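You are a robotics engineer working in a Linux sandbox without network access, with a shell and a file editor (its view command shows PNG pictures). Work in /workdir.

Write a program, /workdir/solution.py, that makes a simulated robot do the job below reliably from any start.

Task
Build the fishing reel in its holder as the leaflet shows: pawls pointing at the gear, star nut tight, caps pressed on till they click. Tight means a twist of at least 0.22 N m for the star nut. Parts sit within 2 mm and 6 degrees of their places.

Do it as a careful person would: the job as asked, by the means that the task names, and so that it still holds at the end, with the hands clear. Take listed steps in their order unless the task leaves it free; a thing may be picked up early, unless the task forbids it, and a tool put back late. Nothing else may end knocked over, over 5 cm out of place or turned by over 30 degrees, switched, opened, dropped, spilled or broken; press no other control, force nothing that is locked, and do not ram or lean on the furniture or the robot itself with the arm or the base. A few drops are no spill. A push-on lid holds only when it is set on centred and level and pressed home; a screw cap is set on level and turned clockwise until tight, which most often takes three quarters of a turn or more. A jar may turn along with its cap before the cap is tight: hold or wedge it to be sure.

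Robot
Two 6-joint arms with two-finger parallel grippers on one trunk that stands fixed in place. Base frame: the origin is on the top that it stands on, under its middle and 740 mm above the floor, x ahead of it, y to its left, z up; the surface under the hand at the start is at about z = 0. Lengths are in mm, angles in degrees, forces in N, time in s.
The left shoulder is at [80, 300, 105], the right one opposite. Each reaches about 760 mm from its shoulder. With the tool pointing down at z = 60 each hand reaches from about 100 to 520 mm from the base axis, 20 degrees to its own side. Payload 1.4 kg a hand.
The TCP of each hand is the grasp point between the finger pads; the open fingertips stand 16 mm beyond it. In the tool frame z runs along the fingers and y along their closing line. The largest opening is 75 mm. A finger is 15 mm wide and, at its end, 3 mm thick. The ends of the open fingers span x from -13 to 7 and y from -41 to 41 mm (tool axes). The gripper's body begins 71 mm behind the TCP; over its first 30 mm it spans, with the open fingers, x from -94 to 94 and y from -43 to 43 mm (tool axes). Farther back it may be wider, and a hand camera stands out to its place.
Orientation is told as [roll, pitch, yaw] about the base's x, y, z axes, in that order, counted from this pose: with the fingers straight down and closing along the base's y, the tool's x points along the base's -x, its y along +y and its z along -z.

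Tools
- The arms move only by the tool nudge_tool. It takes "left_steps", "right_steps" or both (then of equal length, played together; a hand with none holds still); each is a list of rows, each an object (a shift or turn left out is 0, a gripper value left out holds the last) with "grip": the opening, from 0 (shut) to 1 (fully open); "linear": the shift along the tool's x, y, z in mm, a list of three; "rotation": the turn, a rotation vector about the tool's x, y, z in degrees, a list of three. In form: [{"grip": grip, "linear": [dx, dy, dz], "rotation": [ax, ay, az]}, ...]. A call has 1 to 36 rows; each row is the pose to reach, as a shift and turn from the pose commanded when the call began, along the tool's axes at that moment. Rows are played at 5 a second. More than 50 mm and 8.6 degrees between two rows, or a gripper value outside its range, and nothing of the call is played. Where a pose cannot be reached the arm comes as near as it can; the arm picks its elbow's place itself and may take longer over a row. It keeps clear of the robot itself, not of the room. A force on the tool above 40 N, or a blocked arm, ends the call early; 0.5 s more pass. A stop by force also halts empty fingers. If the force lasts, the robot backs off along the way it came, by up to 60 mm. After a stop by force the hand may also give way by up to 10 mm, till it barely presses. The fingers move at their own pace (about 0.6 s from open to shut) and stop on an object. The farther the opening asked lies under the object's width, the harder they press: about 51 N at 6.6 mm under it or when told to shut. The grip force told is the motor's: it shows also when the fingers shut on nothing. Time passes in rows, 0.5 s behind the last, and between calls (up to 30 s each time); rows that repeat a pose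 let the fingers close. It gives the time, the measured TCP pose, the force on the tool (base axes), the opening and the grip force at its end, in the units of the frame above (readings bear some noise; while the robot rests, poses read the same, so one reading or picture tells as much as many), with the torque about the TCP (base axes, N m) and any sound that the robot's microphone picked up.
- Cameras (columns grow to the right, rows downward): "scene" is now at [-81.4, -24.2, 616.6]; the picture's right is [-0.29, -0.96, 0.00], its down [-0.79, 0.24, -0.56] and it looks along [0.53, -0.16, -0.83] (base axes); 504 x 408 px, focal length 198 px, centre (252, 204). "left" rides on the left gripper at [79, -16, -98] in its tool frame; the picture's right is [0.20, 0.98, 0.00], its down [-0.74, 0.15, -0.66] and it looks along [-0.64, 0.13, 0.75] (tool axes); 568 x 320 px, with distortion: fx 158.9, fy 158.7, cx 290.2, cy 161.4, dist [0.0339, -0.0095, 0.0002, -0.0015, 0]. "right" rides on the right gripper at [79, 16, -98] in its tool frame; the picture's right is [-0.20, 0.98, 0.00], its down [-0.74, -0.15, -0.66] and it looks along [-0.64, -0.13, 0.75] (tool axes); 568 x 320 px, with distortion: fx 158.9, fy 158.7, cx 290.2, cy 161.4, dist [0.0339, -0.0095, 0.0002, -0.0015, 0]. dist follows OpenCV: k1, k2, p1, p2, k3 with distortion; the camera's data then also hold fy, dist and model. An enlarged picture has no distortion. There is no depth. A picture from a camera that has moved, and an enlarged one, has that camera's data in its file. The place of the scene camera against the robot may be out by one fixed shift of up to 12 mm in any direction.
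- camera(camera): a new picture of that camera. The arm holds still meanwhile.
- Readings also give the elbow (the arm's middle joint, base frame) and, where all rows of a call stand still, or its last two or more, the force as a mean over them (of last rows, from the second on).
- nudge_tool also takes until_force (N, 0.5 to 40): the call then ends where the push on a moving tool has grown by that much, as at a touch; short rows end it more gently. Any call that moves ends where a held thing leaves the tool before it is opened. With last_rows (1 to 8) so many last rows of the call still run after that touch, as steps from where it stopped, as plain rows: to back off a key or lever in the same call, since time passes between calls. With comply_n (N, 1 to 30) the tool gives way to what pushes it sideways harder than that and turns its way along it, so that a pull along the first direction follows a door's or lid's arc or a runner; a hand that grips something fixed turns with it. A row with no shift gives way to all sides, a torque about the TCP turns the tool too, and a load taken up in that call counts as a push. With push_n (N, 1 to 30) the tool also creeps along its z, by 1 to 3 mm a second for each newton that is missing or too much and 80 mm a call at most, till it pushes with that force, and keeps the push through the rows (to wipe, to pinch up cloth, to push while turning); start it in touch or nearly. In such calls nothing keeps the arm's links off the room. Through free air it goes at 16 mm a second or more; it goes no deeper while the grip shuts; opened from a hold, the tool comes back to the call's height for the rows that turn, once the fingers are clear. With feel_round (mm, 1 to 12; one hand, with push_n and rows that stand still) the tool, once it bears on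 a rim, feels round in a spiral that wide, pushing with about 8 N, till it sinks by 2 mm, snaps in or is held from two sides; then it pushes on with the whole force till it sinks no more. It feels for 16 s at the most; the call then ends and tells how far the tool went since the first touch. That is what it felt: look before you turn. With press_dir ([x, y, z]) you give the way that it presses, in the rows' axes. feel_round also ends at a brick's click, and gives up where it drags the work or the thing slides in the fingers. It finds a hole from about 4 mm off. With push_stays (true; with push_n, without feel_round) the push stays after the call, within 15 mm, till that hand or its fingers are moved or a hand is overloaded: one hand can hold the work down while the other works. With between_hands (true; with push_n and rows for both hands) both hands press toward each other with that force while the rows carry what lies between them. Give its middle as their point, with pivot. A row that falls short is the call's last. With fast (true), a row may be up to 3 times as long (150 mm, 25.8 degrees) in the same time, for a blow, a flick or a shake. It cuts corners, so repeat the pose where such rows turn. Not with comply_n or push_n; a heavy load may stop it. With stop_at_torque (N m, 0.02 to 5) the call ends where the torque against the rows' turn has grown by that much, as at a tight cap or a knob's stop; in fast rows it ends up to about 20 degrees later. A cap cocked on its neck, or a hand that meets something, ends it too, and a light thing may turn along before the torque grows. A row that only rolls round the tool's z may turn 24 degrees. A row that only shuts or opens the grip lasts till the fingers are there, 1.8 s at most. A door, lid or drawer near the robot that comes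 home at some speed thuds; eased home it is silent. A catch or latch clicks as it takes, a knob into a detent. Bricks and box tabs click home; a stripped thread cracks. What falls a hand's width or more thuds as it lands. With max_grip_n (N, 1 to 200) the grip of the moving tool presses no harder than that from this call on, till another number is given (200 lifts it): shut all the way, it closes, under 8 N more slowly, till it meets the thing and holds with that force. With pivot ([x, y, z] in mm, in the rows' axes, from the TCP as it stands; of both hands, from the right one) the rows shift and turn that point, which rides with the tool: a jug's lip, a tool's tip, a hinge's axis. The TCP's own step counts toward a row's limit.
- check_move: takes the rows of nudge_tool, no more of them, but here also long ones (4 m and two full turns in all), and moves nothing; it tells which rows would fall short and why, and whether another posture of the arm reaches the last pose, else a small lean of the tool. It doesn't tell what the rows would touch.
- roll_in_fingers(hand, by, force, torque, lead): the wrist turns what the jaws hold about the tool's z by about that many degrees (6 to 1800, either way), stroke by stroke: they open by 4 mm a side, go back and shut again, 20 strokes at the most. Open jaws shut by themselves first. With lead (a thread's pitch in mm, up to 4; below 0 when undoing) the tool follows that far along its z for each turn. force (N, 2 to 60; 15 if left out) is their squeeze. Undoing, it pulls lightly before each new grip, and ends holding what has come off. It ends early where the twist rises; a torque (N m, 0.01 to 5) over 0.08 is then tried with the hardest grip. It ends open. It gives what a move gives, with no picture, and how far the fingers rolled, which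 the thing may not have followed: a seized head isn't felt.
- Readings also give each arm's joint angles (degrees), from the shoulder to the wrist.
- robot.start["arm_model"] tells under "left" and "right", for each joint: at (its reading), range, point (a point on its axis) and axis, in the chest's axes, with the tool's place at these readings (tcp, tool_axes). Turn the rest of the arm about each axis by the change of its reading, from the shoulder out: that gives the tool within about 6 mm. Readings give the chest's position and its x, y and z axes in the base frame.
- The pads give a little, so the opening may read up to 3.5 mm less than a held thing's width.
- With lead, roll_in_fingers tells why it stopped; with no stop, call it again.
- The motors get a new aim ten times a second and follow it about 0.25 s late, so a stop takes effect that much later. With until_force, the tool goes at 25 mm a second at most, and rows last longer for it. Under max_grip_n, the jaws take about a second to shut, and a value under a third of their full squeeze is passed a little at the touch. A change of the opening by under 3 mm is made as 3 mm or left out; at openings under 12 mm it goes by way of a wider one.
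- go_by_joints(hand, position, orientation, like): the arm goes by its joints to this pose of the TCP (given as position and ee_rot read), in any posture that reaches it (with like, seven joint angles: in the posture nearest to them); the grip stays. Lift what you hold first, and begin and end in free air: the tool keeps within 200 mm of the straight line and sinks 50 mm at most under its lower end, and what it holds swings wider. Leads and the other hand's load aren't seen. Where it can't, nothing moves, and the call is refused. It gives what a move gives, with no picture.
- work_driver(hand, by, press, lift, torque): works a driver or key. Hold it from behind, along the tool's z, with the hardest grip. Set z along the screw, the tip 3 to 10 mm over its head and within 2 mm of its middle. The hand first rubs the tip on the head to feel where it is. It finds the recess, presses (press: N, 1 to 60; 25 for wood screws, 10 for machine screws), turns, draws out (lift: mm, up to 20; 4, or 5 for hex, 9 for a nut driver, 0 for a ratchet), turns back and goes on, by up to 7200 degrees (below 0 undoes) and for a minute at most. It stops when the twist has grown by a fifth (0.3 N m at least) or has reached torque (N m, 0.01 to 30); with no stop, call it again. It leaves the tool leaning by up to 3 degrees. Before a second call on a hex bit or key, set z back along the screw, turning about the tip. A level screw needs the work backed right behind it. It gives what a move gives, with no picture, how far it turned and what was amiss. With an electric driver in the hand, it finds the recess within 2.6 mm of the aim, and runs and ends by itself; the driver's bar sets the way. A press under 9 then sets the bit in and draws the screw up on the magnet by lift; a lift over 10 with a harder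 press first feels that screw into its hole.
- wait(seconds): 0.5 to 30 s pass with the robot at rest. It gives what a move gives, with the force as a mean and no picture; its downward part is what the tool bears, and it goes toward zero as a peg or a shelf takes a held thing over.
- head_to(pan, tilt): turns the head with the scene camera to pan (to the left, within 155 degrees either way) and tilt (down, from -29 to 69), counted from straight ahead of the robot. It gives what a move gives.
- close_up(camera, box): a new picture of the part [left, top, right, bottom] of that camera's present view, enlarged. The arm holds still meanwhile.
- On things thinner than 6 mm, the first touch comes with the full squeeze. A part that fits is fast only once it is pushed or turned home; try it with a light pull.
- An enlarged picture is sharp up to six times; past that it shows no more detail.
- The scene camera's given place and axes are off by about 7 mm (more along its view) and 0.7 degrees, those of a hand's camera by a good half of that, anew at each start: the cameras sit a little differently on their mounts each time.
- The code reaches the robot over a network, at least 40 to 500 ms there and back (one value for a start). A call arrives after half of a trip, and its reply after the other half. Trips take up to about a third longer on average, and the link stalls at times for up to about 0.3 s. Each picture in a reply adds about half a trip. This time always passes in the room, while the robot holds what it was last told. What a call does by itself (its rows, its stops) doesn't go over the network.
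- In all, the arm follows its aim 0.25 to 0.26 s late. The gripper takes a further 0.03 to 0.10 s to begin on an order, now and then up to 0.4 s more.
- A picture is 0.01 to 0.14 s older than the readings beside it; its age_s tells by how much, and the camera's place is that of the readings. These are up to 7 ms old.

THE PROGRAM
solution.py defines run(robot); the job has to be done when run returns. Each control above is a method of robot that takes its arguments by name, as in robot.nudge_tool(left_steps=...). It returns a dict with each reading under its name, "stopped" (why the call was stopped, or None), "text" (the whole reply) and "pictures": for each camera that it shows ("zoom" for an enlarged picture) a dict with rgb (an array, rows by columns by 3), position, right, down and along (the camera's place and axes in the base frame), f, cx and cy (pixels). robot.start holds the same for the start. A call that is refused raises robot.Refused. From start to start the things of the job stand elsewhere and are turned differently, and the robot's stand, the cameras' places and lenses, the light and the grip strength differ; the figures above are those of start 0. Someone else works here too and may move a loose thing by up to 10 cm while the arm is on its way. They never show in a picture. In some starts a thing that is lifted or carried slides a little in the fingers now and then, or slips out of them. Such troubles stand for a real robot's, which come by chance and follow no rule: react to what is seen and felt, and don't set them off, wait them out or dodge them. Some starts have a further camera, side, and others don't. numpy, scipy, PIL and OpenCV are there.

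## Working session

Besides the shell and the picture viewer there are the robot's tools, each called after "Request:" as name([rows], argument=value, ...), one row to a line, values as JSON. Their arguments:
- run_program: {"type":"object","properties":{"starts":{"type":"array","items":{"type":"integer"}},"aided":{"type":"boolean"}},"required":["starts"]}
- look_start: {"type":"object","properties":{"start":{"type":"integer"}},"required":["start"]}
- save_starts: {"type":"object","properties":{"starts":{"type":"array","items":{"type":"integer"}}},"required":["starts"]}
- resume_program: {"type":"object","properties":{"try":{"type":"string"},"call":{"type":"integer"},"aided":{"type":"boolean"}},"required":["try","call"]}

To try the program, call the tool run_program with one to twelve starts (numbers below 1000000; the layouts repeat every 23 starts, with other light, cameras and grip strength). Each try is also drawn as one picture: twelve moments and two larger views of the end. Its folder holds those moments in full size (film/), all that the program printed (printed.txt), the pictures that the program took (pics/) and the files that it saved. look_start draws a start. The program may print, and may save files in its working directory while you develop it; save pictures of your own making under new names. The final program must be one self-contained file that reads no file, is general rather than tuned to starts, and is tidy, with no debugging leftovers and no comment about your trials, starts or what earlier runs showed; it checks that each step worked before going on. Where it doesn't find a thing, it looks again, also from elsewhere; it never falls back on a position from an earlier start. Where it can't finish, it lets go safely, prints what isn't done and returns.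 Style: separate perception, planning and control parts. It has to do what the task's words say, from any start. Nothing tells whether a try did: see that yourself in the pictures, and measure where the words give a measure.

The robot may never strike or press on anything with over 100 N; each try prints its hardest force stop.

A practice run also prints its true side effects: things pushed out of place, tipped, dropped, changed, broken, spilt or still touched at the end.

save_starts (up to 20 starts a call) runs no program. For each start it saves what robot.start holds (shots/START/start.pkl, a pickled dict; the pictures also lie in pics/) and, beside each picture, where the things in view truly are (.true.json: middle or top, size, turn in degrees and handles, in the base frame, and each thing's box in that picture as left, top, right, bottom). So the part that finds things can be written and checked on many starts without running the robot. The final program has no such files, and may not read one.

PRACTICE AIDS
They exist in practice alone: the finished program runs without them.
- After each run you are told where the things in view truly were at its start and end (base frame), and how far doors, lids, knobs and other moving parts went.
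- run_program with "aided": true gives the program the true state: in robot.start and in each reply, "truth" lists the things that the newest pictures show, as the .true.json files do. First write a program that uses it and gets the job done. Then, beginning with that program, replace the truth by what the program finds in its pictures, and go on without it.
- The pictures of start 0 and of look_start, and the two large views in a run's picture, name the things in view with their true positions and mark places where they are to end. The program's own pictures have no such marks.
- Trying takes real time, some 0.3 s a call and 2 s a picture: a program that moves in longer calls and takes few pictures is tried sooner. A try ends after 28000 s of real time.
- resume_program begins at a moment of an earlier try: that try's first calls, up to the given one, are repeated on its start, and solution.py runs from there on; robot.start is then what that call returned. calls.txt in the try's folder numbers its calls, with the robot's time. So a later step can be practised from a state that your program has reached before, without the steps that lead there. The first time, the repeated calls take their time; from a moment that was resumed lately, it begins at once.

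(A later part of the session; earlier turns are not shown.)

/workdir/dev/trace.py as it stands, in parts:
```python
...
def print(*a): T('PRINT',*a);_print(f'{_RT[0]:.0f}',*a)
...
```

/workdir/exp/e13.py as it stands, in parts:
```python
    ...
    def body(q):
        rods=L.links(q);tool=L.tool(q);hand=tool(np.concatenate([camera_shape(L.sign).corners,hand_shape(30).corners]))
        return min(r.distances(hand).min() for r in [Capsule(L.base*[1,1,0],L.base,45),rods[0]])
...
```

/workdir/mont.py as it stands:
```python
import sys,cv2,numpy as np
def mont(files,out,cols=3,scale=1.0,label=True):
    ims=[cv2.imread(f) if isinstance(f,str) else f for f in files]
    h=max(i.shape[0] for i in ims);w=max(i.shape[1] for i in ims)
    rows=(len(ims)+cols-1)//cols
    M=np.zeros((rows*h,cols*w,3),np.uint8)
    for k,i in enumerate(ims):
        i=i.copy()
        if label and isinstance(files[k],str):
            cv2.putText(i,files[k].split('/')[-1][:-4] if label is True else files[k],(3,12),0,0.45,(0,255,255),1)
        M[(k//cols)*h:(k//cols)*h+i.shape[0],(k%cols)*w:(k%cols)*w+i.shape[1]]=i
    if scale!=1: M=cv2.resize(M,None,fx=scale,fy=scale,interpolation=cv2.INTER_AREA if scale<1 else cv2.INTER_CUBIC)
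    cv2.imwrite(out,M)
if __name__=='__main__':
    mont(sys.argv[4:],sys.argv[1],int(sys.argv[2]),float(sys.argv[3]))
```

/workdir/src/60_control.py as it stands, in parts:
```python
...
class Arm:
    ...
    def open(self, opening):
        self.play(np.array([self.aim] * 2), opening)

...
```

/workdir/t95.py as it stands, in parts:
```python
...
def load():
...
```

```bash
cd /workdir && sed -n 1750,1960p runs/038_start76/trace.txt | grep -v TRUTH | sed -E 's/\[ +/[/g; s/ +/ /g; s/\. / /g; s/\.\]/]/g' | cut -c1-260 | head -170; sed -n 145,162p src/25_parts.py; cat runs/038_start76/calls.txt | head -5
```

```text
1583.8 follow #473 holder ok 0.73 377 tool [0.5 -0.6 0.7] [-0.1 -0.1 0 ] thing [-0 0] -0.00
1583.8 follow #474 back plate ok 0.56 451 tool [-0 0.1 0.1] [-0 -0 -0] thing [-0 -0.2] 0.30
1583.8 follow #475 spool ok 0.62 451 tool [-0.1 -0.1 -0.1] [0.1 -0 0 ] thing [0.1 -0.3] -20.40
1583.8 follow #476 back plate ok 0.58 873 tool [-0 0 0] [-0 -0 0] thing [0.1 0 ] -0.10
1583.8 MEASURE #477 star nut 0.66 315 [-0.5 0.2 -1.3] 1.30 1.20 rival 0.24
1583.8 ==== FIT 11 spindle cap call 1333 cpu 242
1583.8 plan spindle cap None
1583.8 travel left [[73, 80, 99], [86, -145, 99], [86, -145, 81]]
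1603.2 follow #478 spindle cap ok 0.77 43 tool [0.6 5 -2.7] [0.8 0.1 -0 ] thing [-4.4 -11.3] 0.00
1603.2 round #479 ['spindle cap 0.84 [84.4 -191.3]'] err [0 0.9 -0.8 2.7 0.8 -3.5 3.9 2.8 -0.2]
1603.2 travel left [[13, 591, 211]]
1613.1 plan spindle cap None
1613.1 PICK right spindle cap [84.4 -191.3 0 ] r 111 way -47 lean -8 spare 6.00
1613.1 travel right [[19, -516, 220], [85, -190, 39]]
1625.5 TEXT stops so far: 1
1625.5 TEXT stopped in row 31 (right hand): the arm was blocked (arm near the robot's body); the commanded pose is now the measured one
1625.5 STOPPED stopped in row 31 (right hand): the arm was blocked (arm near the robot's body); the commanded pose is now the measured one
1625.5 PRINT Once more: the arm was stopped on its way
1625.5 plan spindle cap ('left', 6.0, 10)
1625.5 travel right [[19, -516, 220], [1, -611, 220]]
1627.1 TEXT stops so far: 1
1633.7 TEXT stops so far: 1
1633.7 travel left [[97, -158, 81]]
1634.7 TEXT stops so far: 1
1642.6 TEXT stops so far: 1
1644.6 TEXT stops so far: 1
1644.6 follow #480 spindle cap ok 0.76 44 tool [2.7 -0.3 -2.1] [0.2 -0.3 0.1] thing [-1.7 0.3] 0.00
1644.6 round #481 ['spindle cap 0.84 [82.8 -191 ]'] err [0.2 1 -0.8 2.9 1.1 -3.3 4.4 1.7 -1.6]
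1644.6 plan spindle cap None
1644.6 DRAG spindle cap r 491 None
1644.6 DRAG spindle cap r 491 None
1644.6 DRAG blocker of spindle cap None
1644.6 plan spindle cap None
1644.6 travel left [[96, -158, 81]]
1754.0 TEXT stops so far: 1
1754.0 follow #482 spindle cap ok 0.78 44 tool [0 -0.2 -0.6] [0 -0.1 0 ] thing [-0.1 -0.2] -0.00
1754.0 round #483 ['spindle cap 0.84 [82.6 -191.2]'] err [0.2 1 -0.8 2.9 1.1 -3.2 4.1 1.5 -1.8]
1754.0 travel left [[11, 588, 209]]
1762.8 TEXT stops so far: 1
1764.9 TEXT stops so far: 1
1764.9 plan spindle cap None
1764.9 DRAG spindle cap r 111 None
1764.9 DRAG spindle cap r 111 None
1764.9 DRAG blocker of spindle cap None
1764.9 PRINT Once more: the spindle cap can't be brought to its place
1764.9 travel left [[78, -106, 145]]
1816.9 TEXT stops so far: 1
1818.1 TEXT stops so far: 1
1818.1 follow #484 washer rest ok 0.60 129 tool [1.4 -0.7 0.3] [-0 -0.2 -0.3] thing [-1.1 0.5] 0.60
1818.1 round #485 ['washer rest 0.69 [190.5 -18.5]', 'spindle cap 0.60 [89.7 -189 ]'] err [0.2 1 -0.8 2.8 1.2 -2.9 4.7 0.9 -1.2]
1818.1 plan spindle cap None
1818.1 travel left [[102, -156, 81]]
1826.3 TEXT stops so far: 1
1826.3 follow #486 spindle cap ok 0.74 45 tool [0.5 -0 -1.5] [0.2 -0.1 0.1] thing [-1.5 0.2] 0.00
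1826.3 round #487 ['spindle cap 0.60 [88.2 -188.8]'] err [0.3 1.1 -0.8 2.9 1.4 -2.9 4.6 0.3 -1.7]
1826.3 travel left [[10, 587, 208]]
1834.6 TEXT stops so far: 1
1836.4 TEXT stops so far: 1
1836.4 travel right [[18, -515, 218], [128, -169, 91]]
1843.3 TEXT stops so far: 1
1843.3 LIE #488 spindle cap -> spindle cap 0.89 [88 -179.2 1.3] 0 slant 13
1843.3 plan spindle cap ('left', 3.4, 10)
1843.3 plan spindle cap ('left', 3.4, 10)
1843.3 travel right [[19, -516, 220], [1, -611, 220]]
1851.7 TEXT stops so far: 1
1851.7 travel left [[85, -144, 81]]
1859.7 TEXT stops so far: 1
1861.1 TEXT stops so far: 1
1861.1 follow #489 spindle cap ok 0.79 51 tool [-0.3 4 -2 ] [0.9 0.2 -0.1] thing [-0 -1.2] 0.10
1861.1 round #490 ['spindle cap 0.60 [88 -180.4]'] err [0.3 1.2 -0.7 3.7 1.2 -2.7 4.7 0.8 -2.3]
1861.1 travel left [[95, -161, 81]]
1864.0 TEXT stops so far: 1
1864.0 LIE #491 spindle cap -> spindle cap 0.69 [88.9 -179.8 1.4] 0 slant 50
1864.0 plan spindle cap None
1864.0 PICK left spindle cap [88.9 -179.8 0 ] r 480 way -33 lean 44 spare 6.00
1864.0 travel left [[93, -172, 38]]
1873.5 TEXT stops so far: 2
1873.5 TEXT stopped in row 4 (left hand): the arm was blocked (arm near the robot's body); the commanded pose is now the measured one
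1873.5 STOPPED stopped in row 4 (left hand): the arm was blocked (arm near the robot's body); the commanded pose is now the measured one
1873.5 PRINT Once more: the arm was stopped on its way
1873.5 plan spindle cap None
1873.5 travel left [[101, -147, 81]]
1875.2 TEXT stops so far: 2
1876.5 TEXT stops so far: 2
1876.5 follow #492 spindle cap ok 0.75 41 tool [0.1 0.8 0.1] [0.2 -0 0.1] thing [-0.4 -0.5] -0.00
1876.5 round #493 ['spindle cap 0.60 [88.5 -180.3]'] err [0.3 1.2 -0.7 3.9 1.3 -2.8 4.7 0.8 -1.6]
1876.5 travel left [[11, 583, 207]]
1885.3 TEXT stops so far: 2
1887.1 TEXT stops so far: 2
1887.1 travel right [[18, -516, 219], [128, -160, 91]]
1888.4 TEXT stops so far: 2
1895.1 TEXT stops so far: 2
1895.1 LIE #494 spindle cap -> spindle cap 0.87 [87.8 -179 1.7] 0 slant 12
1895.1 plan spindle cap ('left', 3.7, 10)
1895.1 plan spindle cap ('left', 3.7, 10)
1895.1 travel right [[19, -516, 220], [1, -611, 220]]
1903.5 TEXT stops so far: 2
1903.5 travel left [[100, -146, 81]]
1911.5 TEXT stops so far: 2
1913.3 TEXT stops so far: 2
1913.3 follow #495 spindle cap ok 0.79 43 tool [0.7 0.5 0.5] [0.2 -0.1 0.1] thing [-0.6 -0 ] 0.00
1913.3 round #496 ['spindle cap 0.60 [87.2 -179.1]'] err [0.3 1.3 -0.7 4.1 1.4 -2.8 4.9 0.5 -0.5]
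1913.3 travel left [[94, -160, 81]]
1915.3 TEXT stops so far: 2
1915.3 LIE #497 spindle cap -> spindle cap 0.72 [87.6 -178 1.4] 0 slant 49
1915.3 plan spindle cap None
1915.3 DRAG spindle cap r 478 ('lean', 54, 'q', array([-80, 20, 130, -28, -6, -83]), 'style', (12.500000000000002, 90), 'len', 45)
1915.3 travel left [[95, -162, 135], [87, -179, 134], [87, -179, 45]]
1939.6 TEXT stops so far: 3
1939.6 TEXT stopped in row 29 (left hand): the arm was blocked (arm near the robot's body); the commanded pose is now the measured one
1939.6 STOPPED stopped in row 29 (left hand): the arm was blocked (arm near the robot's body); the commanded pose is now the measured one
1939.6 PRINT Once more: the arm was stopped on its way
1939.6 plan spindle cap None
1939.6 travel left [[85, -177, 134], [100, -145, 135], [100, -145, 81]]
1942.0 TEXT stops so far: 3
1948.5 TEXT stops so far: 3
1948.5 follow #498 spindle cap ok 0.77 43 tool [0.1 1 0.4] [0.3 -0 0.1] thing [-0.1 -0.2] 0.00
1948.5 round #499 ['spindle cap 0.60 [87.4 -178.2]'] err [0.3 1.3 -0.7 4.4 1.6 -2.8 4.8 0.3 0.6]
1948.5 travel left [[11, 581, 208]]
1957.3 TEXT stops so far: 3
1959.1 TEXT stops so far: 3
1959.1 travel right [[18, -516, 216], [127, -157, 91]]
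1960.4 TEXT stops so far: 3
1967.0 TEXT stops so far: 3
1967.0 LIE #500 spindle cap -> spindle cap 0.88 [88.1 -179.2 1.7] 0 slant 13
1967.0 plan spindle cap ('left', 3.8, 10)
1967.0 plan spindle cap ('left', 3.8, 10)
1967.0 travel right [[19, -516, 220], [1, -611, 220]]
1975.4 TEXT stops so far: 3
1975.4 travel left [[100, -146, 81]]
1983.4 TEXT stops so far: 3
1985.2 TEXT stops so far: 3
1985.2 follow #501 spindle cap ok 0.79 41 tool [0.6 -0.3 1.1] [0 -0.2 0.1] thing [-0.4 0.2] 0.00
1985.2 round #502 ['spindle cap 0.60 [87.7 -179 ]'] err [0.3 1.3 -0.7 4.4 1.7 -2.7 4.8 0.1 1.7]
1985.2 travel left [[90, 141, 202], [44, -166, 91]]
1994.8 TEXT stops so far: 3
1994.8 LIE #503 spindle cap -> spindle cap 0.74 [91.2 -173.5 7 ] 0 slant 13
1994.8 plan spindle cap None
1994.8 PICK left spindle cap [91.2 -173.5 0 ] r 474 way -33 lean 38 spare 6.00
1994.8 travel left [[94, -166, 70], [94, -166, 39]]
2009.0 TEXT stops so far: 4
2009.0 TEXT stopped in row 18 (left hand): the arm was blocked (arm near the robot's body); the commanded pose is now the measured one
2009.0 STOPPED stopped in row 18 (left hand): the arm was blocked (arm near the robot's body); the commanded pose is now the measured one
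2009.0 PRINT Once more: the arm was stopped on its way
2009.0 plan spindle cap None
2009.0 travel left [[10, 580, 210]]
2011.0 TEXT stops so far: 4
2018.8 TEXT stops so far: 4
2021.0 TEXT stops so far: 4
2021.0 travel right [[123, -187, 81]]
2022.0 TEXT stops so far: 4
2030.0 TEXT stops so far: 4
2033.0 TEXT stops so far: 4
2033.0 follow #504 spindle cap ok 0.81 49 tool [3.9 3.7 -0.8] [0.3 -0.6 0 ] thing [-0.5 -0.6] -0.00
2033.0 round #505 ['spindle cap 0.60 [90.7 -174.1]'] err [-0.1 -0 -0.1 -2.8 1.2 0.6 -7.9 -2.6 0.8]
2033.0 travel right [[139, -150, 172], [124, -154, 169], [122, -158, 61]]
2041.3 TEXT stops so far: 4
2041.3 LIE #506 spindle cap -> spindle cap 0.86 [93.2 -176.1 -0.4] 0 slant 19
2041.3 plan spindle cap ('left', 3.0, 10)
2041.3 plan spindle cap ('left', 3.0, 10)
2041.3 travel right [[18, -516, 219], [1, -610, 219]]
2049.4 TEXT stops so far: 4
2049.4 travel left [[90, -141, 81]]
2057.7 TEXT stops so far: 4
2059.1 TEXT stops so far: 4
2059.1 follow #507 spindle cap ok 0.80 51 tool [1.3 1.5 -1 ] [0.5 0.1 0 ] thing [-0.8 -0.1] 0.00
2059.1 round #508 ['spindle cap 0.60 [92.5 -176.2]'] err [0.4 1.3 -0.7 4.9 1.6 -2.7 6.1 -0.5 1.5]
2059.1 travel left [[97, 144, 201], [127, -179, 61]]
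2066.2 TEXT stops so far: 4
2066.2 LIE #509 spindle cap -> spindle cap 0.80 [90.7 -171.4 3.5] 0 slant 18
    solids = [Lathe([(50, 0), (50, 40), (44, 40), (44, 58), (31, 58), (31, 105)], rings=[(50, 0, 1)])]
    for side in (-300, 300):
        solids += [Block.box(25, 95, side - 100, side + 100, 0, 0.5, show="top")]
        solids += [Lathe([], at=(x, side + y), rings=[(3, 0, 1.5)]) for x in (40, 80) for y in (-90, -50, 50, 90)]
    return Shape(solids)


def leaflet_shape():
    board = [[(-210, y - 2, z), (210, y - 2, z), (210, y, z), (-210, y, z)] for y, z in ((-94.5, 0), (LEAFLET_TOP, 265))]
    stand = [[(-210, y0, z), (210, y0, z), (210, y1, z), (-210, y1, z)] for y0, y1, z in ((-94, 96, 0), (2, 4, 170))]
    rim = [board[0][0], board[0][1], board[1][1], board[1][0]]
    return Shape([Block(*board, weight=0), Block(*stand, weight=0), Lines(np.array(rim) - [0, 0.2, 0], True)])


FEET = feet_shape()
MAST = Shape([Capsule((0, 0, 105), (-160, 0, 560), 20)] + [Capsule((60, y, 30), (60, y, 105), 42) for y in (-300, 300)])
HEAD = Shape([Capsule((-125, -50, 600), (-125, 50, 600), 55)])

1 0.1 s close_up
2 0.3 s close_up
3 1.9 s head_to
4 2.0 s camera
5 2.2 s close_up
```

```bash
cd /workdir && cat src/45_hand_eye.py; cat exp/body.py | head -40
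```

```text
# ======================================================================================================
# Perception: where a hand truly is, and what its camera sees
# ======================================================================================================

JOINT_ERRORS = np.array([0.35, 0.35, 0.4, 2.8, 1.8, 1.6])
ERROR_DRIFT = np.array([0.04, 0.06, 0.06, 0.3, 0.2, 0.2, 0.8, 0.8, 1.0])
STRAY = np.array([0.4, 0.4, 0.4, 0.7, 0.5, 0.5, 5.0, 5.0, 5.0])
GOOD_FIT = 0.4


class Posture:
    """An arm's joint readings, and a running estimate of how far the true joints and the true tool are off them.

    The tool's position is read rightly where the arm starts; its orientation isn't.
    """

    def __init__(self, side, start):
        self.linkage = Linkage(side)
        self.read = self.gap = None
        self.shunned = []
        self.note(start)
        effect = np.vstack([np.eye(6), -self.linkage.twist(self.read, self.linkage.tool(self.read).p)[:3]]) * JOINT_ERRORS
        self.errors, self.covariance = np.zeros(9), effect @ effect.T + np.diag((1.5 * ERROR_DRIFT) ** 2)

    def note(self, reply):
        side = self.linkage.side
        roll, pitch, yaw = reply[side + "_ee_rot"]
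        read = self.linkage.solve(Pose(reply[side + "_position"], rot_z(yaw) @ rot_y(pitch) @ rot_x(roll) @ TOOL_DOWN))[0]
        if self.read is not None:
            change = np.abs(read - self.read).max()
            self.covariance = self.covariance + np.diag(ERROR_DRIFT ** 2) * min(change / 60 + 0.02 * (change > 0.1), 1.0)
        self.read, self.gap = read, float(reply[side + "_finger_gap"])

    @property
    def tool(self):
        return self.tool_at(self.read)

    def tool_at(self, read):
        return self.linkage.tool(read + self.errors[:6]).shifted(self.errors[6:])

    def nearest_joints(self, tool):
        """The readings that bring the tool nearest to a pose, and how much room they have to the arm's limits."""
        joints, short = self.linkage.solve(tool.shifted(-self.errors[6:]))
        joints = joints - self.errors[:6]
        room = min((joints - LOWEST_JOINTS).min(), (HIGHEST_JOINTS - joints).min(), joints[2] - FOREARM_BEND, min(-2 * short, 1.5 - short))
        return np.clip(joints, LOWEST_JOINTS + 1, HIGHEST_JOINTS - 1), room

    def shun(self, *readings):
        """Notes joint readings that the arm didn't get to or past."""
        self.shunned += [self.linkage.tool(read) for read in readings]

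    def effect_at(self, point):
        return np.hstack([self.linkage.twist(self.read + self.errors[:6], point), np.eye(6)[:, :3]])

    def unsure_at(self, point):
        effect = self.effect_at(point)[:2]
        return math.sqrt(np.linalg.eigvalsh(effect @ self.covariance @ effect.T)[-1])

    def felt(self, point, height):
        """Takes in that a point of the hand touches something at a known height."""
        effect = self.effect_at(point)[2]
        gain = self.covariance @ effect / (effect @ self.covariance @ effect + 0.3 ** 2)
        self.errors = self.errors + gain * (height - point[2])
        self.covariance = self.covariance - np.outer(gain, effect @ self.covariance)

    def blockers(self):
        """The arm, for views of other cameras."""
        return [(Shape(self.linkage.links(self.read + self.errors[:6])), Pose()), (hand_shape(round(self.gap)), self.tool),
                (camera_shape(self.linkage.sign), self.tool)]


class HandEye:
    """A hand's camera. Its views are told in the tool's frame."""

    def __init__(self, robot, posture):
        self.posture = posture
        self.camera = Camera(robot, posture.linkage.side)
        self.mount = posture.tool.inverse() @ self.camera.told

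    def view(self, points, zoom):
        """A view of some points of the base frame, or None if they are out of sight."""
        pictures = self.camera.take(self.posture.tool @ self.mount, points, zoom)
        if not pictures:
            return None
        return View.stitched(pictures, self.mount, [(hand_shape(round(self.posture.gap, 1)), Pose())])

    def calibrate(self):
        """Finds the camera's true place on the hand from the fingertips in its picture; tells if it could."""
        hand = hand_shape(round(self.posture.gap, 1))
        view = self.view(self.posture.tool([(x, y, z) for x, z in ((0, 25), (0, -25)) for y in (-55, 55)]), 3.0)
        view.blockers = []
        doubt = Doubt(spread(8, 0.4), about=self.mount.p)
        poses = [Pose(depth * self.mount.axis) for depth in range(-20, 21, 4)]
        coarse = view.shrunk(0.5)
        fits = [refine([coarse], hand, pose, Pose(), doubt)
                for pose in slide_search(coarse, hand, poses, 15, keep=5, in_plane=False)]
        if not fits:
            return False
        fit = refine([view], hand, max(fits, key=lambda fit: fit.score).pose, Pose(), doubt, widths=(2, 1.2, 1), spacing=3)
        if fit.score > 0.4:
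            self.mount = fit.pose.inverse() @ self.mount
        return fit.score > 0.4

    def follow(self, view, thing, others=(), least=0.3, play=None, yaw_play=3.0, finest=8.0, astray=False, shape=None):
        """Finds a known thing in a view, by its own shape or another, and returns its pose in the tool's frame or None.

        This corrects both the thing's place and the idea of where the hand is, which may have gone astray.
        """
        shape, posture = shape or thing.kind.shape, self.posture
        covariance = posture.covariance + astray * np.diag(STRAY ** 2)
        world = view.moved(posture.tool)
        middle, general, in_depth = sight_errors(world, shape, thing.pose, others)
        about, effect = thing.pose.inverse()(middle), posture.effect_at(middle)
        play = max(thing.unsure, 1.0) if play is None else play
        own = spread((play, play, 0.01), (0.01, 0.01, 40.0 if shape.marks and thing.turned else yaw_play))
        total = effect @ covariance @ effect.T + own + general
        reach = np.clip(2 + 3 * math.sqrt(np.linalg.eigvalsh(total[:3, :3])[-1]), 4, 30 if astray else 45)
        total += in_depth
        turns = np.arange(-2 * yaw_play, 2 * yaw_play + 1, 6.0) if thing.kind.period and yaw_play > 5 else [0.0]
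        ray, depths = unit(middle - world.pose.p), np.arange(-15, 16, 5.0) if astray else [0.0]
        poses = [thing.pose.turned(rot_z(turn)).shifted(depth * ray) for turn in turns for depth in depths]
        fit = locate(world, shape, poses, reach, Doubt(total, about), others, thing.pose, finest, thing.turned, not astray)
        off = np.concatenate([fit.pose(about) - middle, rotation_vector(fit.pose.R @ thing.pose.R.T)])
        pull = np.linalg.solve(total, off)
        if fit.score < least or fit.count < 15 or off @ pull > 80 * fit.score ** 2:
            return None
        if reach > 10 and thing.kind not in LARGE_KINDS and painted_share(world, thing.kind, fit.pose) < 0.5:
            return None
        seen_at = posture.tool.inverse() @ fit.pose
        gain = covariance @ effect.T @ np.linalg.inv(total)
        posture.errors = posture.errors - gain @ off
        posture.covariance = covariance - gain @ (total - np.linalg.inv(fit.information)) @ gain.T
        moved = own @ pull
        thing.pose = thing.pose.turned(rot_z(moved[5]), middle).shifted(flat(moved))
        thing.unsure = min(thing.unsure, max(2.0, posture.unsure_at(thing.middle)))
        thing.turned &= shape is not thing.kind.shape
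        return seen_at

    def insist(self, view, thing, others, least=0.3, **options):
        """Follows a thing; before a poor fit is taken, a good one is looked for farther off."""
        for bar, astray in ((GOOD_FIT, False), (GOOD_FIT, True), (least, False)):
            if seen_at := self.follow(view, thing, others, bar, astray=astray, **options):
                return seen_at
        return None

    def look_round(self, scene, point, reach):
        """Brings the scene up to date around a point: finds the known things again, and notes new ones."""
        zoom = float(np.clip(norm(self.posture.tool(self.mount.p) - point) / reach, 2.5, 4.5))
        view = self.view([point + share * reach * way for way in round_directions(12) for share in (0.1, 0.6, 1)], zoom)
        if view is None:
            return []
        self.clear_cells(scene, view, point, reach)
        world = view.moved(self.posture.tool)
        seen = [thing for thing in scene.near(point, reach) if thing.kind is not LEAFLET and thing.state != FITTED
                and len(world.outline(*thing.placed)[0]) > 6]
        poses = {}
        for thing in sorted(seen, key=lambda thing: (thing.kind not in LARGE_KINDS, -thing.merit)):
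            others = [other.placed for other in scene.near(thing.pose.p, 120, [thing]) if other.unsure < 3]
            if thing.kind in (HOLDER, PLATE) and norm(flat(thing.pose.p - point)) < 40 and not scene.one(PLATE, FITTED):
                thing.pose = right_way_round(world, thing.kind, thing.pose, others)
            if thing.kind in LARGE_KINDS or thing.merit > 0.45:
                poses[thing] = self.follow(view, thing, others, 0.35 if thing.kind in LARGE_KINDS else 0.5, finest=4.0)
        confirmed = [thing for thing in poses if poses[thing]]
        finder = Finder(view.moved(self.posture.tool))
        finder.explain(FEET, Pose(), 8)
        for thing in scene.near(point, reach + 200):
            if thing.kind is REST and any(washer not in confirmed for washer in scene.loose(WASHER)):
                continue
            if thing in confirmed:
                finder.explain(thing.kind.shape, self.posture.tool @ poses[thing], 2)
            elif thing.state != LOOSE or thing.kind in LARGE_KINDS and thing not in seen:
                finder.explain(*thing.placed, 8)
        scene.drop_absent(finder, confirmed)
        for kind in LARGE_KINDS:
            if scene.one(kind) in [None] + [thing for thing in seen if thing not in confirmed and thing.state == LOOSE]:
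                sighting = finder.large(kind, point, reach)
                if sighting and sighting.merit > 0.3:
                    confirmed.append(self.take_in(scene, sighting))
                    finder.explain(kind.shape, sighting.pose)
        for sighting in finder.small(scene.small_kinds, lambda place: norm(flat(place - point)) < reach + 20):
            confirmed.append(self.take_in(scene, sighting))
        scene.map_clutter()
        return confirmed

    def look_on_top(self, scene, base, kind):
        """Notes a part of a kind that lies on a large thing, or on what is built on that."""
        view = self.view(base.middle + 95 * round_directions(12), 3.0)
        pile = [base] + [thing for thing in scene.near(base.pose.p, 90) if thing.state == FITTED]
        if view and self.insist(view, base, [thing.placed for thing in pile[1:]], 0.25, play=base.unsure):
            world, others = view.moved(self.posture.tool), [thing.placed for thing in pile]
            found = [find_on_top(world, kind, thing, others) for thing in pile if thing.kind in SHELVES]
            best = max(filter(None, found), key=lambda sighting: sighting.merit, default=None)
            if best and best.merit >= SURE:
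                self.take_in(scene, best)

    def take_in(self, scene, sighting):
        return scene.take_in(sighting, math.hypot(2.0, self.posture.unsure_at(sighting.pose.p)), True)

    def clear_cells(self, scene, view, point, reach):
        colours = Finder(view.moved(self.posture.tool)).from_above(CELLS)
        near = np.hypot(*(CELLS - point)[..., :2].transpose(2, 0, 1)) < reach + 50
        scene.bare |= ndimage.binary_erosion(colours == TABLE, iterations=2) & near

    def seated(self, kind, place, rise, others):
        """Fits a thing that sits on a pin, at its place or somewhere above it."""
        shape, heights = kind.shape, np.arange(-2, rise + 1, 2.0)
        view = self.view([place.p + z * UP for z in (0, shape.height + rise)], 4.5 if shape.radius < 30 else 2.0)
        if view is None:
            return Fit(place, 0.0, 0.0)
        view = view.moved(self.posture.tool).around(np.concatenate([place.raised(z)(shape.corners) for z in (-2, rise)]), 5, 5.0)
        doubt = Doubt(spread((0.6, 0.6, 2), (1, 1, 8)))
        turns = {NUT: (0, -15, 15, 30), PAWL: (0, -20, 20)}.get(kind, (0,))
        poses = [place.raised(z).turned(rot_z(turn)) for z in heights for turn in turns]
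        fits = [refine([view], shape, pose, pose, doubt, others, (4.0, 2.0, 1.2), 4.0) for pose in poses]
        best = max(fits, key=lambda fit: fit.score * math.sqrt(fit.count))
        if best.score < 0.5:
            best.score *= painted_share(view, kind, best.pose)
        return best

    def held(self, view, kind, expected, shift, turn, others):
        """Fits a thing between the fingers. Its doubt is told along the hand's way, the closing line and its own axis."""
        way = unit(np.cross([0, 1, 0], expected.axis))
        axes = np.array([way, np.cross(expected.axis, way), expected.axis]).T
        about, own = expected.inverse()([0, 0, 10]), spread(shift, turn, axes)
        total = own + sight_errors(view, kind.shape, expected, others)[2]
        fit = locate(view, kind.shape, [expected], 2 + 2 * max(shift), Doubt(total, about), others, expected, 8.0)
        off = np.concatenate([fit.pose(about) - expected(about), rotation_vector(fit.pose.R @ expected.R.T)])
        moved = own @ np.linalg.solve(total, off)
        return Fit(expected.turned(rotation(moved[3:]), expected(about)).shifted(moved[:3]), fit.score, fit.count)
def run(robot):
    b=Builder(_Robot(robot));rng=np.random.default_rng(int(abs(robot.start['left_position'][0])*100));out=[];t0=time.time()
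    for arm in b.arms:
        lifted = Pose(flat(arm.tool.p) + max(arm.tool.p[2], 180) * UP, rot_y(-20) @ arm.tool.R)
        arm.travel([arm.posture.nearest_joints(lifted)[0], arm.linkage.station(*ASIDE)]);arm.aim_known=False
        arm.travel([arm.linkage.station(*PARKED)])
    for arm in b.arms:
        L=arm.linkage;arm.travel([L.station(0,260,230,15)]);back=L.tool(arm.aim).inverse();n=0
        while n<330:
            z=rng.uniform(15,130);u=rng.random()
            if u<.65: p=np.array([rng.uniform(-80,190),L.sign*rng.uniform(-300,200),z])
            else: p=flat(L.base)+rng.uniform(50,170)*heading(L.sign*rng.uniform(-140,140))+z*UP
            tool=Pose(p,tool_axes(L.direction_to(p)+rng.uniform(-125,125),rng.uniform(-32,55)))
            q,room=arm.posture.nearest_joints(tool)
            if room<3: continue
            up=arm.posture.nearest_joints(tool.raised(rng.choice([0,60,120])))[0]
            if rng.random()<.5: up=arm.posture.nearest_joints(tool.shifted([120,0,30]))[0]
            path=np.concatenate([np.linspace(arm.aim,up,19)[1:],np.linspace(up,q,19)[1:]])
            rows=[{'linear':s.p.tolist(),'rotation':rotation_vector(s.R).tolist()} for s in(back@L.tool(x) for x in path)]
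            try: txt=robot.check_move(**{arm.side+'_steps':rows})['text']
            except robot.Refused as e: txt='REFUSED '+str(e)
            n+=1;out.append(dict(side=arm.side,path=path,text=txt,other=arm.partner.posture.read.copy()))
        arm.travel([L.station(*PARKED)])
    pickle.dump(out,open('body.pkl','wb'));_print(b.has_head,time.time()-t0,[o['text'][:300] for o in out[:3]])
```

```bash
cd /workdir && ls runs/*/body.pkl; python3 - <<'E'
import pickle,glob,re,collections
c=collections.Counter();ex={}
for f in glob.glob('runs/*/body.pkl'):
    for o in pickle.load(open(f,'rb')):
        k=re.sub(r'[-\d.]+(, [-\d.]+)*','N',o['text'])[:420];c[k]+=1;ex[k]=o['text']
for k,n in c.most_common(14): print(n,ex[k][:520].replace('\n',' | '));print()
E
grep -l "arm was blocked" runs/*/trace.txt; grep -h "STOPPED" runs/0[23]*/trace.txt | sed -E 's/^ *[0-9.]+ +//; s/row [0-9]+//; s/[0-9]+/N/g' | cut -c1-130 | sort | uniq -c | sort -rn | head
```

```text
runs/033_start53/body.pkl
runs/033_start59/body.pkl
572 every row is in reach

175 left hand would fall short: row 18, 19, 20, 21, 22, 23, 24, 25, 26, 27, 28, 29, 30, 31, 32, 33, 34, 35, 36 (row 18: the arm would meet the robot's body; short by 12.0 mm and 3.0 degrees; no clear posture reaches the last pose from here)

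151 right hand would fall short: row 20, 21, 22, 23, 24, 25, 26, 27, 28, 29, 30, 31, 32, 33, 34, 35, 36 (row 20: the arm would meet the robot's body; short by 6.0 mm and 1.0 degrees; no clear posture reaches the last pose from here)

130 right hand would fall short: row 28, 29, 30, 31, 32, 33, 34, 35, 36 (row 28: the arm would meet the robot's body; short by 4.0 mm and 0.0 degrees; no clear posture reaches the last pose from here; it does with the tool turned by [2.0, 18.0, 24.0] degrees about the base axes)

128 left hand would fall short: row 16, 17, 18, 19, 20, 21, 22, 23, 24, 25, 26, 27, 28, 29, 30, 31, 32, 33, 34, 35, 36 (row 16: the arm would meet the robot's body; short by 28.0 mm and 4.0 degrees; no clear posture reaches the last pose from here; it does with the tool turned by [-8.0, 12.0, 4.0] degrees about the base axes)

26 right hand would fall short: row 17, 18, 19, 20, 21, 22, 23, 24, 25, 26, 27, 28, 29, 30, 31, 32, 33, 34, 35, 36 (row 17: the arm would meet the robot's body; short by 13.0 mm and 3.0 degrees; another posture of the arm reaches the last pose)

24 left hand would fall short: row 22, 23, 24, 25, 26, 27, 28, 29, 30, 31, 32, 33, 34, 35, 36 (row 22: the arm would meet the robot's body; short by 10.0 mm and 0.0 degrees; another posture of the arm reaches the last pose)

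19 right hand would fall short: row 18, 19, 20, 21, 22, 23, 24, 25, 26, 27, 28, 29, 30, 31, 32, 33, 34, 35, 36 (row 18: joint 6 at its end (1 is at the shoulder); short by 8.0 mm and 119.0 degrees; another posture of the arm reaches the last pose)

14 left hand would fall short: row 18, 19, 20, 21, 22, 23, 24, 25, 26, 27, 28, 29, 30, 31, 32, 33, 34, 35, 36 (row 18: joint 6 at its end (1 is at the shoulder); short by 14.0 mm and 118.0 degrees; another posture of the arm reaches the last pose)

13 left hand would fall short: row 16, 17, 18, 19, 20, 21, 22, 23, 24, 25, 26, 27, 28, 29, 30, 31, 32, 33, 34, 35, 36 (row 16: joint 4 at its end (1 is at the shoulder); short by 36.0 mm and 284.0 degrees; no clear posture reaches the last pose from here; it does with the tool turned by [9.0, 12.0, 0.0] degrees about the base axes)

13 right hand would fall short: row 16, 17, 18, 19, 20, 21, 22, 23, 24, 25, 26, 27, 28, 29, 30, 31, 32, 33, 34, 35, 36 (row 16: joint 6 at its end (1 is at the shoulder); short by 10.0 mm and 137.0 degrees; no clear posture reaches the last pose from here; it does with the tool turned by [13.0, 6.0, 3.0] degrees about the base axes)

11 right hand would fall short: row 17, 18, 19, 20, 21, 22, 23, 24, 25, 26, 27, 28, 29, 30, 31, 32, 33, 34, 35, 36 (row 17: joint 6 at its end (1 is at the shoulder); short by 10.0 mm and 121.0 degrees; no clear posture reaches the last pose from here)

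10 right hand would fall short: row 25, 26, 27, 28, 29, 30, 31, 32, 33, 34, 35, 36 (row 25: the arm would meet the other arm; short by 9.0 mm and 0.0 degrees; no clear posture reaches the last pose from here; it does with the tool turned by [14.0, -25.0, -7.0] degrees about the base axes)

8 right hand would fall short: row 17, 18, 19, 20, 21, 22, 23, 24, 25, 26, 27, 28, 29, 30, 31, 32, 33, 34, 35, 36 (row 17: the arm would meet the other arm; short by 5.0 mm and 0.0 degrees; no clear posture reaches the last pose from here)

runs/032_start53/trace.txt
runs/038_start76/trace.txt
     15 STOPPED stopped in  (right hand): the held thing left the tool; the commanded pose is now the measured one
      6 STOPPED stopped in  (left hand): the held thing left the tool; the commanded pose is now the measured one
      4 STOPPED stopped in  (left hand): the force on the tool passed its limit at N N (the readings are from after the stop); the command
      4 STOPPED stopped in  (left hand): the arm was blocked (arm near the robot's body); the commanded pose is now the measured one
      1 STOPPED stopped in  (right hand): the torque grew by the amount asked; the commanded pose is now the measured one
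      1 STOPPED stopped in  (right hand): the force on the tool passed its limit at N N (the readings are from after the stop); the comman
      1 STOPPED stopped in  (right hand): the arm was blocked (arm near the robot's body); the commanded pose is now the measured one
```

```bash
cd /workdir && cat lab.py; cat exp/tip.py; cat exp/inject.py; sed -n 130,170p dev/trace.py
```

```text
import glob,pickle,sys,time,json,os
for _f in sorted(glob.glob('/workdir/src/*.py')):
    if _f.split('/')[-1][:2]<os.environ.get('UPTO','99'): exec(compile(open(_f).read(),_f,'exec'))
from mont import mont
np.set_printoptions(precision=2,suppress=True,linewidth=160)
def draw(view,shape,pose,others=(),gain=1.0,up=1,im=None,col=(0,255,255),spacing=5):
    if im is None:
        im=(255*(view.rgb[:,:,::-1]/255.)**(1/gain)).astype('u1').copy()
        if up!=1: im=cv2.resize(im,None,fx=up,fy=up,interpolation=cv2.INTER_CUBIC)
    for u,v in view.outline(shape,pose,spacing,others)[1]:
        cv2.circle(im,(int(((u+.5)*up-.5)*16),int(((v+.5)*up-.5)*16)),8,col,-1,cv2.LINE_AA,4)
    return im
def tagged(run):
    L=pickle.load(open(run+'/log.pkl','rb'));out=[]
    for e in L:
        if e[0]=='go': rd=e[-1];side=e[1]
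        if e[0]=='tag': out.append(dict(name=e[1],P=e[2],rd=rd,side=side,pics=[],run=run))
        if e[0]=='pic' and e[2] is not None and out: out[-1]['pics'].append(e[-1]['pictures']['zoom'])
    return out
def toolpose(r,s):
    e=r[s+'_ee_rot'];return Pose(r[s+'_position'],rot_z(e[2])@rot_y(e[1])@rot_x(e[0])@TOOL_DOWN)
def undist(p,z=2):
    K=np.array([[p['f'],0,p['cx']-.5],[0,p['fy'],p['cy']-.5],[0,0,1]]);K2=np.array([[p['f']*z,0,283.5],[0,p['f']*z,119.5],[0,0,1]])
    m=cv2.initUndistortRectifyMap(K,np.array(p['dist'],float),None,K2,(568,320),cv2.CV_32FC1)
    return dict(p,rgb=cv2.remap(p['rgb'],*m,cv2.INTER_CUBIC),f=p['f']*z,cx=284,cy=120)
NAMES={'reel back plate':'plate','check pawl':'pawl','ratchet gear':'gear','ball bearing':'bearing','line spool':'spool','cork washer':'washer','pressure plate':'pplate','spacer sleeve':'sleeve','reel handle':'handle','line guard':'guard','star nut':'star','spindle cap':'scap','handle cap':'hcap'}
def truth(s):
    th={}
    for f in glob.glob(f'/workdir/shots/{s}/pics/*.true.json'):
        for t in json.load(open(f))['things']: th[(t['name'],tuple(t['centre']))]=t
    return list(th.values())
def unpack(e):
    rgb=cv2.imdecode(e['png'],1)[:,:,::-1].copy()
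    return View(rgb,e['f'],e['centre'],Pose(*e['pose']),(),cv2.imdecode(e['filled'],0)>0)
def loadlog(run): return pickle.load(open(run+'/log.pkl','rb'))
try: KINDS={'reel back plate':PLATE,'check pawl':PAWL,'ratchet gear':GEAR,'ball bearing':BEARING,'line spool':SPOOL,'cork washer':WASHER,'pressure plate':PRESSURE_PLATE,'spacer sleeve':SLEEVE,'reel handle':HANDLE,'line guard':GUARD,'star nut':NUT,'spindle cap':SPINDLE_CAP,'handle cap':HANDLE_CAP,'washer rest':REST}
except NameError: pass
def detect_all(v):
    F=Finder(v);res=[]
    for k,r in((HOLDER,85),(PLATE,60),(SPOOL,54)):
        g=F.large(k,(300,0),700,r)
        if g and g.merit>0.25: F.explain(k.shape,g.pose,4);res.append(g)
    return res+F.small()
def true_view(v,T,res=None,tol=60):
    from scipy.optimize import least_squares
    res=res or detect_all(v);A=[];B=[]
    for g in res:
        if g.merit<.45 or g.kind in(HOLDER,PLATE,PAWL): continue
        kk=REST if g.kind is REST_WITH_WASHER else g.kind
        c=[np.array(t['centre']) for t in T if KINDS.get(t['name']) is kk]
        if not c: continue
        c=min(c,key=lambda c:norm(flat(c-g.pose.p)));z=kk.shape.height*.75
        if norm(flat(c-g.pose.p))<tol: A.append(v.project(g.pose.p+z*UP));B.append(flat(c)+z*UP)
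    A=np.array(A);B=np.array(B)
    def mv(x):
        w=copy.copy(v);w.pose=v.pose.turned(rotation(x[3:])).shifted(x[:3]);return w
    r=least_squares(lambda x:np.r_[(mv(x).project(B)-A).ravel()/.7,x/[10,10,10,2,2,2]],np.zeros(6),loss='soft_l1')
    return mv(r.x),r.x,np.abs(r.fun[:-6]).mean()*.7,len(A)
def topview(v,x0,x1,y0,y1,z=0,k=2,grid=20):
    G=np.dstack(np.meshgrid(np.arange(x0,x1,1/k),np.arange(y1,y0,-1/k),[z]));im=cv2.remap(v.rgb[:,:,::-1],v.project(G).astype('f4'),None,cv2.INTER_CUBIC)
    im=(255*(im/255)**.6).astype('u1')
    for x in range(math.ceil(x0/grid)*grid,x1,grid):
        cv2.putText(im,str(x),(int((x-x0)*k)-8,10),0,.33,(0,255,255))
        for y in range(math.ceil(y0/grid)*grid,y1,grid): cv2.circle(im,(int((x-x0)*k),int((y1-y)*k)),1,(0,255,255),-1);cv2.putText(im,str(y),(0,int((y1-y)*k)+3),0,.33,(0,255,255))
    return im
def tv(s,tag,i):
    e=[e for e in loadlog(f'runs/013_start{s}') if e['tag']==tag][i];v=unpack(e);v.pose=Pose(*pickle.load(open('v/trueposes.pkl','rb'))[s,tag,i]);v.e=e;return v
def sideview(v,o,u0,u1,z0,z1,k=2,grid=20,e=None):
    o=np.array(o,float)
    if e is None: e=unit(np.cross(flat(o-v.pose.p),UP))
    G=np.dstack(np.meshgrid(np.arange(u0,u1,1/k),np.arange(z1,z0,-1/k)));G=o+G[...,:1]*e+G[...,1:]*UP
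    im=cv2.remap(v.rgb[:,:,::-1],v.project(G).astype('f4'),None,cv2.INTER_CUBIC);im=(255*(im/255)**.5).astype('u1')
    for x in range(math.ceil(u0/grid)*grid,u1,grid):
        cv2.putText(im,str(x),(int((x-u0)*k)-8,10),0,.33,(0,255,255))
        for y in range(math.ceil(z0/grid)*grid,z1,grid): cv2.circle(im,(int((x-u0)*k),int((z1-y)*k)),1,(0,255,255),-1);cv2.putText(im,str(y),(0,int((z1-y)*k)+3),0,.33,(0,255,255))
    print('across',e,'elev',math.degrees(math.atan2(v.pose.p[2]-o[2],norm(flat(v.pose.p-o)))))
    return im
for _k in FALLEN_KINDS[1:]: _k.name+=f' {_k.angle}'+'b'*(_k.turn<0)
def allkinds(): return {k.name:k for k in [*globals().values(),*FALLEN_KINDS] if isinstance(k,Kind)}
def dbg(run,n):
    e=pickle.load(open(glob.glob(f'/workdir/runs/{run}/dbg/{n:04d}.pkl')[0],'rb'));v=unpack(e)
    if 'gap' in e: v.blockers=[(hand_shape(round(e['gap'],1)),Pose())]
    return e,v
def show(run,ns,cols=3,out='/workdir/v/a.png',w=568,gain=1.3):
    ims=[];K=allkinds()
    for n in ns:
        e,v=dbg(run,n);k=min(w/v.size[0],w*.8/v.size[1])
        if k<1: v=v.shrunk(k)
        up=k if k>1 else 1
        im=draw(v,FEET,Pose((0,0,-1e5)),gain=gain,up=up)
        for nm,p,R in e['items']: draw(v,K[nm].shape,Pose(p,R),im=im,up=up,spacing=7/up)
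        cv2.putText(im,f"{n} {e['tag']} "+','.join(i[0][:8] for i in e['items']),(3,12),0,.45,(0,255,255));ims.append(im)
    mont(ims,out,cols)
class FakeRobot:
    class Refused(Exception): pass
    def __init__(s,n=1): s.start=pickle.load(open(f'/workdir/shots/{n}/start.pkl','rb'))
def load_state(run,k):
    st=pickle.load(open(glob.glob(f'/workdir/runs/{run}/state{k}.pkl')[0],'rb'));b=Builder(FakeRobot());K=allkinds()
    for nm,p,R,state,m,u in st['things']:
        t=Thing(K[nm],Pose(p,R),{K[a]:v for a,v in m.items()},u);t.state=state;b.scene.things.append(t)
    b.scene.bare,b.scene.foreign,b.scene.searched=st['maps'];b.scene.map_clutter()
    for a,x in zip(b.arms,st['arms']):
        a.aim,a.trail,a.posture.errors,a.posture.covariance=x[:4];a.posture.read=a.aim.copy();a.eye.mount=Pose(*x[4:6])
    return b
_NM={'pawl':'check pawl','gear':'ratchet gear','bearing':'ball bearing','spool':'line spool','sleeve':'spacer sleeve','handle':'reel handle','back plate':'reel back plate'}
def _tr(r,kind):
    tr=r.get('truth') or [];tr=tr['things'] if isinstance(tr,dict) else tr
    return [t for t in tr if t['name']==_NM.get(kind.name,kind.name)]
def _drop(b,R,arm,k):
    h=b.scene.one(HOLDER);kind=arm.load.kind;place=h.pose.raised(HOLDER_TOP+SPINDLE_TOP+15)
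    st=settings_of(b.room(arm),kind,arm.grasp,place,5,0,turns=ALL_WAYS)
    goal=arm.posture.nearest_joints(place@Pose(R=rot_z(st.turn))@arm.grasp.part.inverse())[0] if st else arm.linkage.station(0,250,150,20)
    P=[];of=arm.follow;arm.follow=lambda path,*a,**kw:(P.append(path),True)[1]
    try: b.travel(arm,goal)
    finally: del arm.follow
    path=P[0];k=min(k,len(path)-2);thing=arm.load;w=arm.grasp.hold.width;arm.load=None
    on=R.nudge_tool
    def nt(**kw):
        rows=kw[arm.side+'_steps'];rows[min(k,len(rows)-1)]['grip']=min(1,(w+8)/75);return on(**kw)
    R.nudge_tool=nt
    try: arm.follow(path[:k+2])
    finally: del R.nudge_tool
    thing.pose=arm.tool@arm.grasp.part;T('DROP',kind.name,thing.pose.p);b.forget(thing);arm.slide(arm.tool.raised(12),free=False)
def _tip(b,R,arm):
    """sets it down, takes it with a back lean, lets it go with a forward lean"""
    t=arm.load;b.put_aside(arm);t=b.confirm(arm,t);room=b.room(arm)
    if t.kind is PAWL: HOLDS[PAWL].insert(0,Hold((90,270),22.5,3.0))
    g=next(g for _,g in grasps_of(room,t,(-30,)) if g.hold is HOLDS[t.kind][0] and crowding(room,t,g)<math.inf)
    if t.kind is PAWL: HOLDS[PAWL].pop(0)
    b.pick(arm,t,g);arm.slide(arm.tool.raised(12));c=t.pose((0,0,t.kind.shape.height/2))
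    for lean in (55,48,40):
        tool=Pose(arm.tool.p,tool_axes(g.way+t.pose.yaw,lean));tool=tool.shifted(flat(c)+22*UP-(tool@g.part)((0,0,t.kind.shape.height/2)))
        if room.effort(tool)<math.inf: break
    arm.slide(tool,free=False);arm.load=None;arm.open(g.hold.width+14);T('TIP',t.kind.name,t.pose.p,lean);b.forget(t);arm.slide(arm.tool.raised(35),free=False)
def _get(b,R,seat):
    for _ in range(8):
        try:
            for a in b.arms:
                if a.load: b.recover(a,seat,sl)
            arm=b.fetch(seat);tr=min(_tr(R.camera(camera=arm.side),seat.kind),key=lambda t:norm(arm.tool.p-t['centre']),default={})
            print('GOT',seat.kind.name,'tilt',tr.get('tilt',0) if tr else '?');return arm
        except Trouble as e: print('trouble',e);sl=isinstance(e,Slip)
    raise Stuck('8 troubles')
def run(robot):
    R=_Robot(robot);b=Builder(R);seed=int(abs(robot.start['left_position'][0])*10)+int(abs(robot.start['right_position'][2])*10);rng=np.random.default_rng(seed)
    b.seat_pose=lambda s:b.scene.one(HOLDER).pose@SEATS[0].pose@(SEATS[5].pose if s.base is SPOOL else Pose())@s.pose
    try:
        b.start();b.find_holder()
        A=[HANDLE,HANDLE_CAP,GUARD,SPINDLE_CAP];B=[PAWL,SLEEVE,WASHER,BEARING]
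        for kind in [*rng.permutation(A)[:2],rng.choice(B)]:
            seat=next(s for s in SEATS if s.kind is kind)
            try:
                arm=_get(b,R,seat)
                for t in b.scene.loose(kind)[:kind.count-1]: t.state=FITTED
                if kind in (PAWL,SLEEVE,BEARING) or kind is not WASHER and rng.random()<.3: _tip(b,R,arm)
                else: _drop(b,R,arm,int(rng.integers(4,8)))
                b.put_aside(_get(b,R,seat))
            except (Stuck,Trouble,StopIteration) as e:
                print('FAILED',kind.name,repr(e))
                for a in b.arms:
                    if a.load: a.load=None;a.open(60)
    except Exception: print(traceback.format_exc()[-700:])
_RNG=[];_DONE=set()
@_wrap(Builder,'insert')
def _(old,b,arm,seat):
    R=b.robot
    if not _RNG: _RNG.append(np.random.default_rng(int(abs(R.start['left_position'][0])*10)+int(abs(R.start['right_position'][2])*10)))
    rng=_RNG[0];first=seat not in _DONE;_DONE.add(seat)
    if not first or rng.random()>(.33 if len(lies_of(seat.kind))>1 else .2): return old(b,arm,seat)
    k=int(rng.integers(3,8));of=arm.follow;on=R.nudge_tool
    def fo(path,*a,**kw):
        kk=min(k,len(path)-2)
        def nt(**kw):
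            rows=kw[arm.side+'_steps'];rows[min(kk,len(rows)-1)]['grip']=min(1,(arm.grasp.hold.width+8)/75);return on(**kw)
        R.nudge_tool=nt
        try: of(path[:kk+2])
        finally: del R.nudge_tool
        T('DROP',seat.kind.name,arm.load.pose.p);raise Slip('DROP '+seat.kind.name)
    arm.follow=fo
    try: return old(b,arm,seat)
    finally: del arm.follow
@_wrap(HandEye,'look_on_top')
def _(old,s,sc,base,kind):
    V=[];ov=s.view;s.view=lambda *a:(V.append(ov(*a)),V[-1])[1]
    try: old(s,sc,base,kind)
    finally: del s.view
    t=s.posture.tool;r=sc.loose(kind);n=V[0] and _shot('top',V[0],[(x.kind,t.inverse()@x.pose) for x in r],gap=s.posture.gap,tool=(t.p,t.R),things=_things(sc));T('TOP',n,base.kind.name,[f'{x.kind.name} {x.merit:.2f} {x.pose.p}' for x in r])
def _resume(robot,k,st):
    r=robot.wait(seconds=0.5);r['pictures']={n:robot.camera(camera=n)['pictures'][n] for n in('scene','left','right')}
    robot.start=r;robot.n+=st['n'];b=Builder(robot);K={k.name:k for k in [*globals().values(),*FALLEN_KINDS] if isinstance(k,Kind)}
    for nm,p,R,state,m,u in st['things']:
        t=Thing(K[nm],Pose(p,R),{K[a]:v for a,v in m.items()},u);t.state=state;t.turned=state==LOOSE or k in(11,12) and nm=='spool';b.scene.things.append(t)
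    b.fitted={seat:min(b.scene.all_of(seat.kind,FITTED),key=lambda t:norm(t.pose.p-b.seat_pose(seat).p)) for seat in SEATS[:k]}
    b.scene.bare,b.scene.foreign,b.scene.searched=st['maps'];b.scene.map_clutter()
    for a,x in zip(b.arms,st['arms']):
        a.aim,a.trail,a.posture.errors,a.posture.covariance=x[:4];a.eye.mount=Pose(*x[4:6])
    _hook(b,k,st)
def _hook(b,k,st):
    try:
        b.fitter=b.arms[1]
        for seat in STEPS[STEPS.index(SEATS[k]):]: b.fit(seat)
    except Stuck as e: print('not done:',e)
    b.finish()
def run(robot):
    try: _resume(_Robot(robot),*_RESUME) if _RESUME else _run(_Robot(robot))
    except Exception: print(traceback.format_exc()[-900:])
    T('END cpu',time.process_time())
```

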